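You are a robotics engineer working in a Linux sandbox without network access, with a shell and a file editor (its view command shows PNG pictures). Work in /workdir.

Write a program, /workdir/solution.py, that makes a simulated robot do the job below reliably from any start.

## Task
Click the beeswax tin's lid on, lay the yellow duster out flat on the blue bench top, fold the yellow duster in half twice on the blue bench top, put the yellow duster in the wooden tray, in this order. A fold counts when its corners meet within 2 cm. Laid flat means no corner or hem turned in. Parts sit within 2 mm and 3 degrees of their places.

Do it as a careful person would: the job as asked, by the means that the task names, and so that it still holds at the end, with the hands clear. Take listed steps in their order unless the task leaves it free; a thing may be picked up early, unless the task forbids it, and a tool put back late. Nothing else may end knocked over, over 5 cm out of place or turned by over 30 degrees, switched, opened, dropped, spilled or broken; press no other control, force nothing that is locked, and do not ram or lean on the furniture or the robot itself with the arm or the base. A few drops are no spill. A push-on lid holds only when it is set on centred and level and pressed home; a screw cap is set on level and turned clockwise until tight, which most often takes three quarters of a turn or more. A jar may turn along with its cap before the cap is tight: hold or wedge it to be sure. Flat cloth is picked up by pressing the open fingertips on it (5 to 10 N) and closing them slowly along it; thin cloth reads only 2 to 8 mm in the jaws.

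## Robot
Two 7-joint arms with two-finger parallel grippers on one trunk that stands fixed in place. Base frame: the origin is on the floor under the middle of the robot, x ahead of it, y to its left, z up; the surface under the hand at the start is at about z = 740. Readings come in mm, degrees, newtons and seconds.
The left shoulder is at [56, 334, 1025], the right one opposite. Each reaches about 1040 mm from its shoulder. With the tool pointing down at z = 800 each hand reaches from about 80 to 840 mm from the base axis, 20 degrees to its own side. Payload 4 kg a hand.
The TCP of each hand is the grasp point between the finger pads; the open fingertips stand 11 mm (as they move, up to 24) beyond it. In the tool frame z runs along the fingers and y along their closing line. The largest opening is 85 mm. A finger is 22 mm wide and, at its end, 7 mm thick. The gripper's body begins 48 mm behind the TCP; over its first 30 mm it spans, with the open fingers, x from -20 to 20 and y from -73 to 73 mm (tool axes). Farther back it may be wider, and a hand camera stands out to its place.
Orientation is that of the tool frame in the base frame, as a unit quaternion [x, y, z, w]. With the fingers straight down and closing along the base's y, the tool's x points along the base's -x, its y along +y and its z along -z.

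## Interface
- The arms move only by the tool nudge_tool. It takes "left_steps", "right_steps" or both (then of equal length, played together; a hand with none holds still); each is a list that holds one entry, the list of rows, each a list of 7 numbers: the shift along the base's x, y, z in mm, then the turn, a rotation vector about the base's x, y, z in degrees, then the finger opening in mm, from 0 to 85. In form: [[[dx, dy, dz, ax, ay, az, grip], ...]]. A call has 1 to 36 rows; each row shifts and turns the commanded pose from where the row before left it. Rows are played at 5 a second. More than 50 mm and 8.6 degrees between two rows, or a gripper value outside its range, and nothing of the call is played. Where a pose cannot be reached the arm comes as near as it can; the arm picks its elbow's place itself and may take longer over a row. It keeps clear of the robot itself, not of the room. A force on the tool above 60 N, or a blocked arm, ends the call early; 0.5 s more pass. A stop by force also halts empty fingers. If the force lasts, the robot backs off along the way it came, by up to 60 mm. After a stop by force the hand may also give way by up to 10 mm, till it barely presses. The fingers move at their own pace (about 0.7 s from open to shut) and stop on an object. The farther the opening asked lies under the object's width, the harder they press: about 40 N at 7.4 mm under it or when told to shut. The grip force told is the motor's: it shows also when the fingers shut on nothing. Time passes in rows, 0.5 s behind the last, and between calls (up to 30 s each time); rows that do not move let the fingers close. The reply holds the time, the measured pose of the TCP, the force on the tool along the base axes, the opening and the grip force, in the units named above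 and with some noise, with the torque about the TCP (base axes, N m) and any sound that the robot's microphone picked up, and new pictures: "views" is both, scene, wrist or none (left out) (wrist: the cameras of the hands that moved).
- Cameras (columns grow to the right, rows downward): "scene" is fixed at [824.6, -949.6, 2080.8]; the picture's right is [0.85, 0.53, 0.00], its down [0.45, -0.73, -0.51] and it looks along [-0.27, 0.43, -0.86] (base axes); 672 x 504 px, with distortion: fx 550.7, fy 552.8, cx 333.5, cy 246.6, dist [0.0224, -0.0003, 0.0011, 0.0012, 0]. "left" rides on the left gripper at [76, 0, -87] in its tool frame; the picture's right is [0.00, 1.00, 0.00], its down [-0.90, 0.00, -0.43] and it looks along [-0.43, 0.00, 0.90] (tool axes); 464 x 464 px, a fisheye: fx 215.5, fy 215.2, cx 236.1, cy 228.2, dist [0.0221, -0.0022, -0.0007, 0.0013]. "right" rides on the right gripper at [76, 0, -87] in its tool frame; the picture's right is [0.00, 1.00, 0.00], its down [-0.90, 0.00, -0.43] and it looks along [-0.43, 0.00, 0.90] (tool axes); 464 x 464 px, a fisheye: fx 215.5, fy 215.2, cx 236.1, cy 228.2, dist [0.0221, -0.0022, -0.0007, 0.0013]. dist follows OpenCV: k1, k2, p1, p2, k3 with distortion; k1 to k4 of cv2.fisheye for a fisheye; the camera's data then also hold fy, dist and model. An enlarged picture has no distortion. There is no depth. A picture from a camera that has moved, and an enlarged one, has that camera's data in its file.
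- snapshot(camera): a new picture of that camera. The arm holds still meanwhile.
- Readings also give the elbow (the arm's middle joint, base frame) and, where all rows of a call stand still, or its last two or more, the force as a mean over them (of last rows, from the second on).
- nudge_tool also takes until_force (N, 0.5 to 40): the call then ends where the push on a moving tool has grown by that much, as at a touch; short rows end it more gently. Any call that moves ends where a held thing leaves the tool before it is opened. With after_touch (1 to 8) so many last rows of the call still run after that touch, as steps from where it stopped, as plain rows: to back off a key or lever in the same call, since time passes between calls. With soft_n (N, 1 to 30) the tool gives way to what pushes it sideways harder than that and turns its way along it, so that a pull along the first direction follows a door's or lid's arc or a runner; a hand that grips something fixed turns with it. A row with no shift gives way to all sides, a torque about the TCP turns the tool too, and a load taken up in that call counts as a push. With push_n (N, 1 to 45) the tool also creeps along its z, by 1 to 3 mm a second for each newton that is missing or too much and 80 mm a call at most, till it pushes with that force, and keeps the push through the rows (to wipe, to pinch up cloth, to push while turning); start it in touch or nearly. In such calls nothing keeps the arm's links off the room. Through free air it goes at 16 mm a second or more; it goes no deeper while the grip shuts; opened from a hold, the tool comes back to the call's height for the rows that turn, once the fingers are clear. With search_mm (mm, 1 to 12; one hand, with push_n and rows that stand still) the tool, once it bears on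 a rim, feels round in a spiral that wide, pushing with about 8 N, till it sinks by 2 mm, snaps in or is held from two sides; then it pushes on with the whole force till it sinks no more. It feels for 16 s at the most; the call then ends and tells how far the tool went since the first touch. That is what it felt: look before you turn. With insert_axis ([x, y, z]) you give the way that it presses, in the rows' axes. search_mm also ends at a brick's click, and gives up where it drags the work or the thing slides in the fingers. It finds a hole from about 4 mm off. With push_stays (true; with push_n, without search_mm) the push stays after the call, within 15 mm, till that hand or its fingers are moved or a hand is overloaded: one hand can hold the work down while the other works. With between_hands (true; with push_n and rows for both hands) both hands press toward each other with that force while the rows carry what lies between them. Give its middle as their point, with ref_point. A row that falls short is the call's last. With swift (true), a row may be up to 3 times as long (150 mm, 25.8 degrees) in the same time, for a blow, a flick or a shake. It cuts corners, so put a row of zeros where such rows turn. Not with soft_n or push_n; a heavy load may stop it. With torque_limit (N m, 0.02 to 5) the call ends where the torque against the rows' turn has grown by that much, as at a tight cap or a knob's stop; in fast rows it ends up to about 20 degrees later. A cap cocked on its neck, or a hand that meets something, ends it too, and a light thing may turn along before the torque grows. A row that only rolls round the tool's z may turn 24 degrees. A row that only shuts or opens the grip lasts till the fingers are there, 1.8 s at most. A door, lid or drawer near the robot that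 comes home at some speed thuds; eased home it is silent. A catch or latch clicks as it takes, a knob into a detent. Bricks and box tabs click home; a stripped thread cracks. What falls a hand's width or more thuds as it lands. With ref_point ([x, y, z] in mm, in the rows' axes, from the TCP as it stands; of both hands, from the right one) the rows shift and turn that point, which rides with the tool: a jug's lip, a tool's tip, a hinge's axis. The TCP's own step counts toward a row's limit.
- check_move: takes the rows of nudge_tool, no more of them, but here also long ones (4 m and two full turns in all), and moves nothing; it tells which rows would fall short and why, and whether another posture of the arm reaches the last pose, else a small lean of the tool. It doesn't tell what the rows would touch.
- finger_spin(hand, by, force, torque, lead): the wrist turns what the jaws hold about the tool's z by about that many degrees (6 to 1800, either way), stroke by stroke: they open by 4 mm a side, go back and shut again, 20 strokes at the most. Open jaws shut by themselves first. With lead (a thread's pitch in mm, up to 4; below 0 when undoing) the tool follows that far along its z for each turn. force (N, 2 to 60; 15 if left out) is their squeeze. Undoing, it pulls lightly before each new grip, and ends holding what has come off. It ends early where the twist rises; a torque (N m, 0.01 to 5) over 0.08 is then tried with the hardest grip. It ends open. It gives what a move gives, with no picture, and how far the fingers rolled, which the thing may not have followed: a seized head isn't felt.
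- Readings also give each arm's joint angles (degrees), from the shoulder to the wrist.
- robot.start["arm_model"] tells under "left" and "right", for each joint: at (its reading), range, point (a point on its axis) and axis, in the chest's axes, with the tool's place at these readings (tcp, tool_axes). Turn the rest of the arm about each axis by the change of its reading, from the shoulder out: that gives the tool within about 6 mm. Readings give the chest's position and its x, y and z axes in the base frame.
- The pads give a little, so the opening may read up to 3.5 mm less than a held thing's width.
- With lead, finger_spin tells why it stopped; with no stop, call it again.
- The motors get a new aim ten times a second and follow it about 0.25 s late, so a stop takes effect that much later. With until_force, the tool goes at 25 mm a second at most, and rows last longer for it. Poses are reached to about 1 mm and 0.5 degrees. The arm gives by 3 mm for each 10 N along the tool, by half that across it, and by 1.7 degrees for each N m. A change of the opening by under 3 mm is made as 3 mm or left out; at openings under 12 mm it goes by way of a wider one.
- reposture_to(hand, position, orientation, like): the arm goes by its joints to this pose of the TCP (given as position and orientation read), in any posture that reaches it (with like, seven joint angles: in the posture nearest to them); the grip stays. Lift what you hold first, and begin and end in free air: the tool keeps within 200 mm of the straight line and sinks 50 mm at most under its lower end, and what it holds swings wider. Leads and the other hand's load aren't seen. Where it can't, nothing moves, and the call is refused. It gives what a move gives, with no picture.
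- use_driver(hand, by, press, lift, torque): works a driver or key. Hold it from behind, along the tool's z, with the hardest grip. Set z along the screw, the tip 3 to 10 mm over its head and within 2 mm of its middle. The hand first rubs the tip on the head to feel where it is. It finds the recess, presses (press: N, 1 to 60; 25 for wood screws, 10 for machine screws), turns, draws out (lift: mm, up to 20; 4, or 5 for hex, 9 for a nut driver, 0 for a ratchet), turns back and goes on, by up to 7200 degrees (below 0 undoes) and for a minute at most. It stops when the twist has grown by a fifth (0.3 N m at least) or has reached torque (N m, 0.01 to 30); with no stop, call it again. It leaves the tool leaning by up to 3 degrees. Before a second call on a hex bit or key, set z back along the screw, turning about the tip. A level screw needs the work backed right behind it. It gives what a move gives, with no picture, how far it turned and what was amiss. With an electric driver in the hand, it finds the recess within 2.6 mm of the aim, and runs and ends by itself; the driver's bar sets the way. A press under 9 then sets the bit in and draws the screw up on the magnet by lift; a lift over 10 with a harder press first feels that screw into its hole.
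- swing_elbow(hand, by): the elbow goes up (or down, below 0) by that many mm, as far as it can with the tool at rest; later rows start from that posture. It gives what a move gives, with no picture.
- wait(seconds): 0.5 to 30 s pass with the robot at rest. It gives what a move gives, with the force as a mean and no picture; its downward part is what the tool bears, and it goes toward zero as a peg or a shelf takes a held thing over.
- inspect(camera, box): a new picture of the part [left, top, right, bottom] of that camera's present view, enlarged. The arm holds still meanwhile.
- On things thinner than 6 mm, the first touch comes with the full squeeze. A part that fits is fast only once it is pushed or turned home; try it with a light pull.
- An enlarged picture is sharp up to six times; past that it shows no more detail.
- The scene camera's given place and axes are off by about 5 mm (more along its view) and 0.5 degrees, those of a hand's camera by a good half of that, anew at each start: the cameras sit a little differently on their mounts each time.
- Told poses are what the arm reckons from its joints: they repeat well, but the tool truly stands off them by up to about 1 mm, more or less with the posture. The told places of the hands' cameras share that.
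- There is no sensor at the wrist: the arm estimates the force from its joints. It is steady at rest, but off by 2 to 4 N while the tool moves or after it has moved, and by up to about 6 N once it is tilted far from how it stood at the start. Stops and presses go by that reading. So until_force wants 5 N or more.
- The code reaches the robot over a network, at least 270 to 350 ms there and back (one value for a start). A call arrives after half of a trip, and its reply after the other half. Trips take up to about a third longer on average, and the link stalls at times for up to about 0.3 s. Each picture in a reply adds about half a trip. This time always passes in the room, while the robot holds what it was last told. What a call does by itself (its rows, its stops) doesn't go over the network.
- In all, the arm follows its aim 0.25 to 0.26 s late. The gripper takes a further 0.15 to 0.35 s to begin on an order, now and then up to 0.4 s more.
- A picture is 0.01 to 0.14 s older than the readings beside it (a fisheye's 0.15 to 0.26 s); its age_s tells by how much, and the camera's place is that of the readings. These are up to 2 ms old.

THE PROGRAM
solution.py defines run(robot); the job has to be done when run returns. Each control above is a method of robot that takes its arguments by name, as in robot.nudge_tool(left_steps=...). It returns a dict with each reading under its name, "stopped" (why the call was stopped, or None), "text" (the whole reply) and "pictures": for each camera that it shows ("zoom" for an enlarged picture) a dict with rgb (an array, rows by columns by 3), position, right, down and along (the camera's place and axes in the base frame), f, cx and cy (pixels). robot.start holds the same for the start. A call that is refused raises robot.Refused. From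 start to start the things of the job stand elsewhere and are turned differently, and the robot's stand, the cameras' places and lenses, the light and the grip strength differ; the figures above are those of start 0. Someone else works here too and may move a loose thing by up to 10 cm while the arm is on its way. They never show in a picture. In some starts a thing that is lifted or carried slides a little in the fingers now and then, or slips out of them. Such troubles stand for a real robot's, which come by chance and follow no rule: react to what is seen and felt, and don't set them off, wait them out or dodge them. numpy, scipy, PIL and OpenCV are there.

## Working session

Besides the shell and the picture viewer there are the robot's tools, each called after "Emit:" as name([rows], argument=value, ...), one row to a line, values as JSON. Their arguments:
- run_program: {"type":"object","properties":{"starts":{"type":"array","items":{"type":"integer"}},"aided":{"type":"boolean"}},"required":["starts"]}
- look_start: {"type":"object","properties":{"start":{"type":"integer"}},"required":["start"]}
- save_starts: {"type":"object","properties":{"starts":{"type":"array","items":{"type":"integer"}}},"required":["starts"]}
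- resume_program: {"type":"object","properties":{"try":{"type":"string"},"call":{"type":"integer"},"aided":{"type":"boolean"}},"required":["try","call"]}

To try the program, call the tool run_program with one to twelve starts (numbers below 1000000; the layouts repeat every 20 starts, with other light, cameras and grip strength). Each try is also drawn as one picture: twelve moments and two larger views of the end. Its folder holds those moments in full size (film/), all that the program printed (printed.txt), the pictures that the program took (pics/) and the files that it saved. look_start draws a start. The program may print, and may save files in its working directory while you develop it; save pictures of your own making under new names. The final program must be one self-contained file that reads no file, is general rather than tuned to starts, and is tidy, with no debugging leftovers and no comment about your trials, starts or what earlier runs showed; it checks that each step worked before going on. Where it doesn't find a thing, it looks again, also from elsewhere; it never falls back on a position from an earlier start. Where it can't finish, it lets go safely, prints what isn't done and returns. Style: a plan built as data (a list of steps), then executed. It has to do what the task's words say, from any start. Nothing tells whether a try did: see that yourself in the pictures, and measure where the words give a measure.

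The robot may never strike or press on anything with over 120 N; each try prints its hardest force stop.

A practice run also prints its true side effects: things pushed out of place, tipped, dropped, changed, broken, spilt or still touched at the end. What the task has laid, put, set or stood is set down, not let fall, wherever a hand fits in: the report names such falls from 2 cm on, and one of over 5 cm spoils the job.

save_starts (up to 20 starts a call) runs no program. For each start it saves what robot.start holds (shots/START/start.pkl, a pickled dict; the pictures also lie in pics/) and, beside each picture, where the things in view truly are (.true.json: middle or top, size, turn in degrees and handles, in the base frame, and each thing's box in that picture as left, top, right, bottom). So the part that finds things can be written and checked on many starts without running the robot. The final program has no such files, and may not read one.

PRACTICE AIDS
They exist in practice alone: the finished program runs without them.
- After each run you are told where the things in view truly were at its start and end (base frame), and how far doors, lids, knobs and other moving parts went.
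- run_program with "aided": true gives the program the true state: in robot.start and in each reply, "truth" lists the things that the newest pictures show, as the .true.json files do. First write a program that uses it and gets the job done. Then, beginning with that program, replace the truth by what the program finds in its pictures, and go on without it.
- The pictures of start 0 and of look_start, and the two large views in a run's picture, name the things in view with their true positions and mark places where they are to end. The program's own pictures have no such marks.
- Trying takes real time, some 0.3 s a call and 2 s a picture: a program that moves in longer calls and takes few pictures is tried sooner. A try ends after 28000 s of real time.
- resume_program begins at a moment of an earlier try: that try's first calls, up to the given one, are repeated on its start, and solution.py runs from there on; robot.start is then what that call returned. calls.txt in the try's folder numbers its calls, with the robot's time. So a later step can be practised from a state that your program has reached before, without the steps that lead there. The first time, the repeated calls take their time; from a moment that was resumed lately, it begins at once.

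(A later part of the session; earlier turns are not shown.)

```bash
cd /workdir/dev; cat dbg.py big.py res.py mk.sh; diff old4/plan.py plan.py | head -300
```

```text
# ======== development only
import os, pickle, time, inspect as _insp, traceback
np.set_printoptions(precision=1, suppress=True, linewidth=200)
LOG=open('log.txt','w'); TRUTH={}; COUNT=[0,0]; LAST={}
def log(*a): print(*a,file=LOG,flush=True)
def cloth():
    t=TRUTH.get('yellow duster')
    if t and 'own_corners' in t:
        c=np.array(t['own_corners']); d=[int(round(norm(c[i]-c[j]))) for i,j in ((0,1),(1,2),(2,3),(3,0),(0,2),(1,3))]
        log('   cloth',c.astype(int).tolist(),'top',t['top_z'],'open',t['lies_open'],'DIST',d)
_call=Arms.call
def _logged(self,control,**kw):
    for t in self.state.get('truth') or []: TRUTH.setdefault(t['name'],t)
    who=next((f.function for f in _insp.stack(0)[1:] if f.function not in ('call','play','move','stay','can_move','lower','lift','<lambda>','<listcomp>','<dictcomp>')),'')
    COUNT[1]+=1
    rep=_call(self,control,**kw); L=self.state
    for t in rep.get('truth') or []: TRUTH[t['name']]=t
    if control=='check_move': log('   check:',' | '.join(l[:200] for l in rep['text'].split('\n') if not l.startswith(('left_','right_','chest','time'))))
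    elif control in ('snapshot','inspect'): LAST[control]=next(iter(rep['pictures'].values()))
    else:
        log(f"[{who}] t={L['time']} #{COUNT[1]} real={time.time()%10000:.0f}",*[f"{h[0]}:{L[h+'_position']} F{L[h+'_force']} T{L[h+'_ft_torque']} g{L[h+'_finger_gap']}/{L[h+'_grip_force']}" for h in HANDS],*[np.round(L[h+'_joint angles']).astype(int) for h in HANDS])
        for l in rep.get('text','').split('\n'):
            if not l.startswith(('left_','right_','chest','time')) and l.strip() and 'allow a turn' not in l: log('     >',l[:260])
    return rep
Arms.call=_logged
def frame(im,size=560):
    k=min(1,size/max(im.shape[:2])); im=cv2.resize(im,None,fx=k,fy=k); o=np.zeros((size,size,3),np.uint8); o[:im.shape[0],:im.shape[1]]=im; return o
def hook(cls,name,after=None,before=None):
    f=getattr(cls,name)
    def g(self,*a,**k):
        if before:
            try: before(self,*a,**k)
            except Exception: log(traceback.format_exc())
        r=f(self,*a,**k)
        if after:
            try: after(self,r,*a,**k)
            except Exception: log(traceback.format_exc())
        return r
    setattr(cls,name,g)
_tv=TopView.__init__
def _tvi(self,pictures,*a,**k): _tv(self,pictures,*a,**k); self._src=(pictures,a,k)
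TopView.__init__=_tvi
def _look(self,D):
    if D is LAST.get('D'): return
    LAST['D']=D; c=D.corners(); COUNT[0]+=1; LAST['n']=f'x{COUNT[0]:03d}_look'
    log('   SEEN %s #%d area %.2f hemmed %.2f flaps %s flat %d once %d twice %d'%(LAST['n'],COUNT[1],D.area/DUSTER**2,D.hemmed.mean(),[int(norm(a-b)) for a,b in D.flaps()],D.lies_flat(),D.folded_once(),D.folded_twice()),norm(c-np.roll(c,1,0)),c.ravel()); cloth()
    b=self.station.bench
    pickle.dump((D.view._src,dict(front=b.front,ends=b.ends,tin=b.tin,bare=b.bare,distances=b.distances),dict(TRUTH)),open(LAST['n']+'.pkl','wb'))
    cv2.imwrite(LAST['n']+'.png',frame(draw(D))[...,::-1])
hook(Laundry,'look',_look)
def _carry(self,c,_):
    log('   CARRY',LAST.get('kind'),'turn %.0f width %.0f'%(c.turn,c.width or 0),*[f'{h} bite {b.point} az {azimuth(b.way):.0f} yaw {c.poses[h].yaw:.0f} lean {c.poses[h].lean} -> {c.route[-1][h].tip} yaw {c.route[-1][h].yaw:.0f};' for h,b in c.bites.items()])
    cv2.imwrite(LAST['n']+'.png',frame(draw(LAST['D'],[(b.span()[0],b.span()[-1]) for b in c.bites.values()]))[...,::-1])
    LAST['carry']=c
hook(Laundry,'first_possible',_carry)
SPY=[False,0]
def spy(L,tag):
    if not SPY[0]: return
    st=L.station; c=LAST['carry']; m=np.mean([st.pose(h).tip for h in c.bites],axis=0); m[2]=(m[2]+BENCH)/2
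    u=project(st.robot.start['pictures']['scene'] if 'scene' in st.robot.start['pictures'] else SCENE[0],m); w=75 if max(norm(o) for o in c.offsets.values())>100 else 55
    box=[int(v) for v in np.clip([u[0]-w,u[1]-w*.75,u[0]+w,u[1]+w*.75],0,[671,503,671,503])]
    im=st.call('inspect',camera='scene',box=box)['pictures']['zoom']['rgb']; SPY[1]+=1
    cv2.imwrite(f"{LAST['n'][:4]}_s{SPY[1]:02d}_{tag}.jpg",im[...,::-1]); log('   SPY',tag); cloth()
SCENE=[]
hook(Laundry,'pinch',lambda s,r,*a: spy(s,'pinch'))
hook(Laundry,'follow',lambda s,r,*a: spy(s,'landed'))
for name in ('fold_once','fold_again','put_away','spread','slide_in'):
    hook(Laundry,name,None,lambda s,*a,name=name: (SPY.__setitem__(0,name in SPIED),LAST.__setitem__('kind',name)))
SPIED=['fold_again','put_away']
hook(Laundry,'stretch',lambda s,r,c: log('   STRETCH taut',r,'width %.0f'%c.width))
hook(Laundry,'set_down',None,lambda s,c,*a: log('   LAY','forward' if s.laid_forward else 'other'))
hook(Station,'reposture',lambda s,r,h,p: log('   REPOSTURE',h))
hook(Laundry,'has_moved',lambda s,r,*a: log('   MOVED?',r))
hook(Laundry,'find_tray',lambda s,r: log('   TRAY',r,TRUTH.get('duster tray')))
hook(Laundry,'is_put_away',lambda s,r,D: log('   IN TRAY',r))
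def tt(n): return (TRUTH.get(n) or {}).get('centre'),(TRUTH.get(n) or {}).get('tilt')
hook(Tin,'look',lambda s,r: log('   TINLOOK',r,'true',tt('beeswax tin'),tt('beeswax lid')))
hook(Tin,'sight',lambda s,r,p,h,l: log('   SIGHT lettered',l,r[0],'true',tt('beeswax lid' if l else 'beeswax tin')))
hook(Tin,'seat',lambda s,r,p: log('   SEAT',r))
hook(Tin,'press_home',lambda s,r,p: log('   TOP',r))
hook(Station,'calibrate',lambda s,r,h,*a: log('   CALIB',h,s.camera_error.get(h)))
hook(Station,'survey',lambda s,r,_: log('   BENCH',s.bench.front,s.bench.ends,TRUTH.get('blue bench top')))
hook(Station,'make_safe',None,lambda s: log('   SETBACK',traceback.format_exc().strip().split('\n')[-1]))
class Cap(Exception): pass
CAP=[1e9]
_run=run
def _capped(self):
    if self.station.state['time']>CAP[0]: raise Cap()
def caphook(name):
    f=getattr(Laundry,name)
    def g(self,*a,**k): _capped(self); return f(self,*a,**k)
    setattr(Laundry,name,g)
caphook('spread')
def run(robot):
    try: _run(robot)
    except Cap: print('CAP')
    except Exception: print(traceback.format_exc()); log(traceback.format_exc())
CAP[0]=560
_mp=make_plan
_ft=Duster.folded_twice
Duster.folded_twice=lambda D: _ft(D) and not getattr(D,'redo',False)
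def make_plan(st):
    p=_mp(st); L=p[2].look.__self__; n=[int(abs(st.robot.start['right_position'][0])*10)]
    def first(D):
        n[0]+=1; FOLD_OPENING[0]=[78.,50.][n[0]%2]; log('   VARIANT',int(FOLD_OPENING[0])); L.fold_once(D)
    def done(D):
        r=L.is_put_away(D)
        if r and st.state['time']<CAP[0]-120: D.redo=True; return False
        return r
    p[2]=p[2]._replace(tries=99)
    p[3]=p[3]._replace(act=first)
    p[5]=p[5]._replace(done=done)
    return p[:1]+p[2:]
CAP[0]=0
_mp=make_plan
def make_plan(st):
    SCENE.append(st.call('snapshot',camera='scene')['pictures']['scene'])
    st.bench=Bench([st.snapshot(h) for h in HANDS]); st.bench.tin=np.array([493.,283.]); st.camera_error={'left':np.array([1.7,-.6,0])}
    p=_mp(st); p[2].look.__self__.place=np.array([545.,0]); return p[2:]
#!/bin/bash
cd /workdir/dev; cat "$@" > ../solution.py
< truncated lines 170-221 >
...     first, reach, way = self.poses[hand], norm(offset), heading(azimuth(offset) + self.turn * share)
<             lean = norm(first.lean) * heading(azimuth(first.lean) + self.turn * share) * bool(reach or self.bites[hand].slant)
<             if self.width:
<                 reach += (self.width / 2 - reach) * share
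<                 lean = -splay(reach) * way
<             centre = outward(hand, middle + way * reach)
<             yaw = np.clip(first.yaw + self.turns[hand] * share, centre - 140, centre + 140)
<             yield hand, above(middle + way * reach, height + 0.19 * norm(lean)), yaw, lean
< 
<     def go(self, middle, height, share=1.0, lean=(0.0, 0.0)):
<         """Add a point to the route, with a share of the turn made."""
<         self.route.append({hand: free_pose(hand, tip, yaw, aside + lean)
<                            for hand, tip, yaw, aside in self.places(middle, height, share)})
---
>             reach, way = norm(offset) + (self.width / 2 - norm(offset)) * share, heading(azimuth(offset) + self.turn * share)
>             aside = -splay(reach) * way * (len(self.bites) > 1)
>             tip = above(middle + way * reach, height + 0.19 * norm(aside))
>             yaw = self.poses[hand].yaw + self.turns[hand] * share
>             poses[hand] = free_pose(hand, tip, np.clip(yaw, outward(hand, tip) - 140, outward(hand, tip) + 140), aside + lean)
>         return poses
> 
>     def go(self, *point, **options):
>         self.route.append(self.poses_at(*point, **options))
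54c47
<     def rise(self, start, heights, origin=None):
---
>     def rise(self, start, heights):
56d48
<         origin = self.origin if origin is None else origin
58c50,51
<             self.go(origin + (start - origin) * share, height, share)
---
>             self.go(self.origin + (start - self.origin) * share, height, share)
>         self.hung = start, heights[-1]
66,77c59,63
<     def land(self, end, ahead, over, floor=0.0):
<         """End the drag. A ridge that is to be smoothed out comes down backwards, so that its free end spreads."""
<         self.ahead, self.over = ahead, over
<         if over:
<             self.go(end - ahead * 20, 32 + floor, lean=ahead * -18.0)
<             self.go(end, LANDING + floor, lean=ahead * -22.0)
<             return self
<         last = side_by_side({hand: level_poses(hand, above(tip, floor), yaw) for hand, tip, yaw, _ in self.places(end, 0.0, 1.0)})
<         if last is None:
<             return None
<         for along, height in ((10, 52), (-12, 10), (0, 4)):
<             self.route.append({hand: pose.shifted(np.r_[ahead * along, height]) for hand, pose in last.items()})
---
>     def land(self, end, ahead, trailing, floor=0.0):
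>         """End the drag with the wrists ahead of the fingertips, so that the pinched ridge will tip over forward."""
>         self.ahead, self.goal = ahead, end - ahead * trailing
>         self.go(end - ahead * 20, 32 + floor, lean=ahead * -18.0)
>         self.go(end, LANDING + floor, lean=ahead * -22.0)
83c69
<     ends = np.mgrid[330:800:10, -420:421:10].reshape(2, -1).T.astype(float)
---
>     ends = np.mgrid[270:800:10, -420:421:10].reshape(2, -1).T.astype(float)
94,114c80,85
< def hem_carry(bench, bites, width):
<     """Both hands hang the duster up by one hem and drag it down flat, towards the robot or away; or None."""
<     carry = Carry(bites, wrap(90 - azimuth(bites["left"].point - bites["right"].point)), width)
<     if abs(carry.turn) > 110 or carry.poses is None:
<         return None
<     travel = 180 * (abs(wrap(azimuth(bites["left"].way + bites["right"].way) + carry.turn)) < 90)
<     ends, costs = lay_places(bench, travel, DUSTER, DUSTER, 85)
<     way, hanging = heading(travel), 290 + (DUSTER - 40 - width) * 0.35
<     if travel == 0:
<         end = ends[np.argmin(costs + 1e4 * (ends[:, 0] > min(690, bench.front + 455)))]
<         carry.rise(np.array([bench.front + 100, end[1]]), (60, 230, hanging + 60, hanging + 60))
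<         carry.comb(bench, end[1], 290)
<     else:
<         lengths = np.minimum(min(bench.front + BENCH_DEPTH - 40, 880) - ends[:, 0], 480)
<         best = np.argmin(costs + 0.2 * (480 - lengths) + 1e4 * (lengths < 380))
<         end = ends[best]
<         carry.rise(end - way * lengths[best], (60, 230, hanging + 60, hanging + 45))
<         carry.go(end - way * 285, 260)
<     carry.go(end - way * 60, 65)
<     carry.goal = end - way * 110
<     return carry.land(end, way, False)
---
> def lane(bench):
>     """The y of the clearest strip for the open duster, from the bench's front edge back."""
>     ys = np.arange(-260.0, 161.0, 5.0)
>     strip = np.mgrid[10:431:20, -DUSTER / 2:DUSTER / 2 + 1:15].reshape(2, -1).T + [bench.front, 0]
>     cramped = np.maximum(60 - bench.room(strip + np.outer(ys, [0, 1])[:, None]), 0) ** 2
>     return ys[np.argmin(cramped.mean(axis=1) + cramped.max(axis=1) + 0.01 * (ys + 40) ** 2)]
117,118c88,91
< def hem_carries(duster, bench):
<     """Ways to spread the duster from two bites on one hem, each with how promising it is."""
---
> # -------- spreading
> 
> def hem_pairs(duster, bench):
>     """Pairs of bites on one hem, each with how promising it is and the length of hem between them."""
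129c102
<                  if min(b[0] - a[0], norm(a[2].point - b[2].point)) > 112 and a[2].way @ b[2].way > 0.4]
---
>                  if min(b[0] - a[0], norm(a[2].point - b[2].point)) > NARROWEST and a[2].way @ b[2].way > 0.4]
133,209c106
<             for bites in ((first[2], second[2]), (second[2], first[2])):
<                 carry = hem_carry(bench, dict(zip(HANDS, bites)), second[0] - first[0] + hidden - 3)
<                 if carry:
<                     yield promise - 0.2 * abs(carry.turn) + 15 * carry.ahead[0], carry
< 
< 
< def tip_carry(bench, hand, bite, over):
<     """One hand hangs the duster up by one point and draws it out long on the bench, or None."""
<     options = []
<     for travel in range(0, 360, 15):
<         ends, costs = lay_places(bench, travel, 470, 220, 75)
<         starts = ends - heading(travel) * 480
<         far = norm(starts - SHOULDER[hand][:2])
<         fits = ((far > 340) & (far < 850) & (norm(ends - SHOULDER[hand][:2]) < 740)
<                 & (starts[:, 0] > max(bench.front, 300)) & (starts[:, 0] < bench.front + BENCH_DEPTH - 20))
<         turn = wrap(travel + 180 * (not over) - azimuth(bite.way))
<         costs = costs + 120 * heading(travel)[0] ** 2 + 2 * max(abs(turn) - 110, 0) + 1e4 * ~fits
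<         options.append((costs.min(), heading(travel), turn, ends[np.argmin(costs)]))
<     _, way, turn, end = min(options, key=lambda option: option[0])
<     carry = Carry({hand: bite}, turn)
<     if carry.poses is None:
<         return None
<     carry.rise(end - way * 480, (80, 300, 450, 480))
<     carry.go(end - way * 50, 60)
<     carry.goal = end - way * 170
<     return carry.land(end, way, over)
< 
< 
< def tip_carries(duster, bench, avoid, over):
<     """Ways to draw the duster out by a corner or by a point that sticks out, the most promising first."""
<     tips = duster.tips()
<     tips += [(point, heading(legs.mean()), True) for point, legs in duster.hem_corners
<              if norm(duster.outline - point).min() > 12]
<     choices = []
<     for (point, inward, is_corner), swing in itertools.product(tips, (0, 40, -40, 80, -80)):
<         way = heading(azimuth(inward) + swing)
<         bite = Bite(point + inward * 36 + way * 25, way)
<         if bench.clearance(bite.span(4)).min() > 15:
<             used = sum(norm(point - place) < 70 for place in avoid)
<             choices.append((0.7 * norm(point - duster.centre) + 90 * is_corner - 0.5 * duster.doubt(bite)
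<                             - 110 * used - 0.7 * abs(swing), bite))
<     for _, bite in sorted(choices, key=lambda choice: -choice[0]):
<         for hand in sorted(HANDS, key=lambda hand: -SIDE[hand] * bite.point[1]):
<             yield tip_carry(bench, hand, bite, over)
< 
< 
< def middle_carries(duster, bench):
<     """Ways to draw the duster out by its middle, for when no corner or tip will serve."""
<     middle = duster.view.points[ndimage.maximum_position(duster.view.depth(duster.mask))]
<     for hand in sorted(HANDS, key=lambda hand: -SIDE[hand] * middle[1]):
<         yield tip_carry(bench, hand, Bite(middle, heading(outward(hand, middle) + 90), 50.0, 0.0), False)
< 
< 
< def fold_carries(duster, bench, ends, at_fold, at_hem):
<     """Ways to lay two opposite edges on each other: the hands pinch the line between them near its ends,
<     hang both halves from it and draw them down one on the other."""
<     way = unit(ends[0].inward - ends[1].inward)
<     first, last = duster.chord((ends[0].middle + ends[1].middle) / 2, across(way))
<     bites = []
<     for end, inward in ((first, across(way)), (last, -across(way))):
<         inset, slant = at_hem if duster.hemmed[norm(duster.outline - end) < 40].mean() > 0.5 else at_fold
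<         bites.append(Bite(end + inward * inset, way, 78.0, 0.0, slant))
<     for left, right in sorted((bites, bites[::-1]), key=lambda pair: (pair[1].point - pair[0].point) @ [-0.3, 1.0]):
<         carry = Carry({"left": left, "right": right}, wrap(90 - azimuth(left.point - right.point)))
<         if abs(carry.turn) < 125 and carry.poses:
<             yield fold_route(bench, carry, norm(last - first))
< 
< 
< def fold_route(bench, carry, width):
<     ends, costs = lay_places(bench, 0, DUSTER / 2 + 40, width, 55, 600.0)
<     lanes = np.linspace(ends * [0, 1] + [bench.front + 20, 0], ends, 6)
<     blocked = sum(np.maximum(25 - bench.room(lanes + [0, side * width]), 0).sum(axis=0) for side in (-0.5, -0.4, 0.4, 0.5))
<     end = ends[np.argmin(costs + blocked + 0.02 * norm(ends - [500, -60]))]
<     carry.rise(np.array([bench.front + 80, end[1]]), (100, 175, 180, 180))
<     carry.comb(bench, end[1], 135)
<     carry.goal = end - [50, 0]
<     return carry.land(end, heading(0), True)
---
>             yield promise, (first[2], second[2]), second[0] - first[0] + hidden - 3
212,216c109,191
< def first_folds(duster, bench):
<     edges = duster.edges()
<     for ends in sorted((edges[0::2], edges[1::2]), key=lambda ends: -abs(ends[0].inward[0])):
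<         yield from fold_carries(duster, bench, ends, (24, 0), (24, 0))
< 
---
> def tip_bites(duster, bench, used, opening):
>     """For each place that may be a corner, the bites that would take it, each with its worth and the best first."""
>     for point, inward, chance in duster.tips():
>         size = opening if duster.view.read(duster.depth, point) < 12 else SHALLOW
>         worth = 100 * chance - 70 * sum(norm(point - place) < 70 for place in used)
>         bites = []
>         for swing in (0, 40, -40, 80, -80):
>             way = heading(azimuth(inward) + swing)
>             bite = Bite(point + inward * (27 + abs(swing) / 8) + way * size / 2, way, size)
>             if bench.clearance(bite.span(4)).min() > 15:
>                 bites.append((worth - 0.3 * duster.doubt(bite) - 0.4 * abs(swing), bite))
>         if bites:
>             yield sorted(bites, key=lambda entry: -entry[0])
> 
> 
> def tip_pairs(duster, tips):
>     """Pairs of bites at two such places. Those with the duster's middle between them tend to be opposite corners."""
>     for (first, a), (second, b) in itertools.combinations([bites[0] for bites in tips], 2):
>         width = norm(a.point - b.point)
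>         if NARROWEST < width < WIDEST + 40:
>             opposite = max(80 - norm((a.point + b.point) / 2 - duster.centre), 0) * (width / 260) ** 2
>             yield 50 + first + second + 0.25 * min(width, 220) - opposite, (a, b), width
> 
> 
> def hang_carries(bench, y, bites, width):
>     """Ways for both hands to hang the duster up between them."""
>     start = np.array([bench.front + 100 if width < WHOLE_HEM else min(bench.front + 465, 880), y])
>     height = 350 + max(WIDEST - width, 0) * 0.35
>     for left, right in sorted((bites, bites[::-1]), key=lambda pair: pair[1].point[1] - pair[0].point[1]):
>         carry = Carry({"left": left, "right": right}, wrap(90 - azimuth(left.point - right.point)), width)
>         if abs(carry.turn) < 110 and carry.poses:
>             carry.rise(start, (60, 230, height, height))
>             yield carry
> 
> 
> def lay_back(carry, bench, y):
>     """Draw the hanging duster in over the front edge, which leaves its lower hem in full view."""
>     end = np.array([min(bench.front + 420, 760), y])
>     carry.comb(bench, y, 290)
>     carry.go(end - [60, 0], 65)
>     carry.land(end, heading(0), 110)
> 
> 
> def lay_forward(carry, bench, y):
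>     """Draw the hanging duster down towards the robot until the held hem is past the front edge,
>     where it can hang out its creases."""
>     end = np.array([bench.front - 15, y])
>     for back, height, lean in ((min(480, 880 - end[0]), 335, 0), (285, 260, 0), (60, 60, -18), (0, LANDING, -18)):
>         carry.go(end + [back, 0], height, lean=(lean, 0.0))
>     carry.ahead, carry.goal = heading(180), end + [130, 0]
> 
> 
> def draw_in(duster, bench):
>     """Both hands press on the far corners and slide the overhanging duster back onto the bench."""
>     inner = duster.view.points[duster.depth > 30]
>     shift = np.array([bench.front + DUSTER + 30 - np.percentile(duster.outline[:, 0], 90), 0.0])
>     carry = Carry({hand: Bite(inner[np.argmax(inner @ [1, side])] + shift + [0, 2 * side], heading(90), 30.0, 0.0)
>                    for hand, side in SIDE.items()}, 0.0)
>     if carry.poses:
>         carry.route, carry.goal = [carry.poses], np.array([bench.front + 30 + DUSTER / 2, duster.centre[1]])
>         carry.poses = {hand: pose.shifted(-np.r_[shift + [0, 2 * SIDE[hand]], 0]) for hand, pose in carry.poses.items()}
>         yield carry
> 
> 
> def single_carries(bench, bite, flip):
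>     """Ways for one hand to hang the duster up by one point and draw it out long on the bench."""
>     for hand in sorted(HANDS, key=lambda hand: -SIDE[hand] * bite.point[1]):
>         options = []
>         for travel in range(0, 360, 15):
>             ends, costs = lay_places(bench, travel, 470, 220, 75)
>             starts = ends - heading(travel) * 480
>             far = norm(starts - SHOULDER[hand][:2])
>             fits = ((far > 340) & (far < 850) & (norm(ends - SHOULDER[hand][:2]) < 740) & (SIDE[hand] * starts[:, 1] > -220)
>                     & (starts[:, 0] > max(bench.front, 300)) & (starts[:, 0] < bench.front + BENCH_DEPTH - 20))
>             turn = wrap(travel + 180 * (not flip) - azimuth(bite.way))
>             costs = costs + 120 * heading(travel)[0] ** 2 + 2 * max(abs(turn) - 110, 0) + 1e4 * ~fits
>             options.append((costs.min(), heading(travel), turn, ends[np.argmin(costs)]))
```

```bash
cd /workdir/dev; sed -n 195,290p old4/plan.py; cat old4/big.py 2>/dev/null; ls old4 . | head -100
```

```text
    for left, right in sorted((bites, bites[::-1]), key=lambda pair: (pair[1].point - pair[0].point) @ [-0.3, 1.0]):
        carry = Carry({"left": left, "right": right}, wrap(90 - azimuth(left.point - right.point)))
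        if abs(carry.turn) < 125 and carry.poses:
            yield fold_route(bench, carry, norm(last - first))


def fold_route(bench, carry, width):
    ends, costs = lay_places(bench, 0, DUSTER / 2 + 40, width, 55, 600.0)
    lanes = np.linspace(ends * [0, 1] + [bench.front + 20, 0], ends, 6)
    blocked = sum(np.maximum(25 - bench.room(lanes + [0, side * width]), 0).sum(axis=0) for side in (-0.5, -0.4, 0.4, 0.5))
    end = ends[np.argmin(costs + blocked + 0.02 * norm(ends - [500, -60]))]
    carry.rise(np.array([bench.front + 80, end[1]]), (100, 175, 180, 180))
    carry.comb(bench, end[1], 135)
    carry.goal = end - [50, 0]
    return carry.land(end, heading(0), True)


def first_folds(duster, bench):
    edges = duster.edges()
    for ends in sorted((edges[0::2], edges[1::2]), key=lambda ends: -abs(ends[0].inward[0])):
        yield from fold_carries(duster, bench, ends, (24, 0), (24, 0))


def second_folds(duster, bench):
    edges = duster.edges()
    ends = min(edges[0::2], edges[1::2], key=lambda ends: ends[0].length + ends[1].length)
    for slant in (30, 0):
        yield from fold_carries(duster, bench, ends, (27, 0), (40, slant))


def single_folds(duster, bench, slant):
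    edges = duster.edges()
    ends = min(edges[0::2], edges[1::2], key=lambda ends: ends[0].length + ends[1].length)
    way = unit(ends[0].inward - ends[1].inward)
    first, last = duster.chord((ends[0].middle + ends[1].middle) / 2, across(way))
    point = (first + last) / 2
    for hand in sorted(HANDS, key=lambda hand: -SIDE[hand] * point[1]):
        for turn in sorted((wrap(-azimuth(way)), wrap(180 - azimuth(way))), key=abs):
            carry = Carry({hand: Bite(point, way, 78.0, 0.0, slant)}, turn)
            if carry.poses:
                carry = Carry({hand: Bite(point + 10 * unit(carry.poses[hand].lean), way, 78.0, 0.0, slant)}, turn)
            if carry.poses:
                yield fold_route(bench, carry, norm(last - first))


def tray_carries(duster, tray):
    """The right hand ploughs up the last fold, with all four layers in it, and draws the duster in over the tray's rim."""
    fold = min(duster.edges(), key=lambda edge: edge.hemmed + edge.inward[0])
    first, last = duster.chord(fold.middle, fold.inward)
    bite, free = Bite(first + fold.inward * 74, fold.inward, 80.0), norm(last - first) - 74
    for way in (heading(tray.yaw - 90), heading(tray.yaw)):
        carry = Carry({"right": bite}, wrap(azimuth(way) - azimuth(-fold.inward)))
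        if carry.poses:
            rim = tray.centre - way * TRAY / 2
            carry.go(bite.point, 40, 0.0)
            carry.rise(rim - way * 45, (free + 40, free + 60, free + 60, free + 60), bite.point + fold.inward * 30)
            for along, height in ((-45, free + 14), (20, free + 8), (60, 65)):
                carry.go(rim + way * along, height)
            carry.goal = tray.centre
            yield carry.land(tray.centre + way * (free - 72), way, True, TRAY_FLOOR)
CAP[0]=900
_mp=make_plan
def make_plan(st):
    p=_mp(st); L=p[2].look.__self__; n=[int(abs(st.robot.start['right_position'][0])*10)]
    def second(D):
        n[0]+=1; v=n[0]%3; log('   VARIANT',['two','one','slant'][v])
        L.fold(D,[second_folds,lambda d,b:single_folds(d,b,0),lambda d,b:single_folds(d,b,30)][v],16.)
    p[2]=p[2]._replace(tries=99)
    p[4]=p[4]._replace(act=second,done=lambda D:D.folded_twice() and st.state['time']>600)
    return p
.:
big.py
brief.py
colors.py
core.py
d.png
dbg.py
draw.py
f.sh
heaps.py
job.py
kin.py
lb.sh
ld.py
lg.sh
lg2.sh
log.txt
looks.py
mk.sh
mock.py
multi.py
old
old2
old3
old4
pic.py
plan.py
res.py
s.png
s1.png
s2.png
scene0.png
scene12.png
scene18.png
scene6.png
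see.py
sh.py
sheet.py
show.py
sj.py
sm.py
st.py
t1.py
t10.py
t11.py
t12.py
t13.py
t2.py
t3.py
t4.py
t5.py
t6.py
t7.py
t8.py
t9.py
tv.py
v025
xp.py
xp2.py
xp3.py

old4:
big.py
core.py
dbg.py
job.py
plan.py
see.py
```

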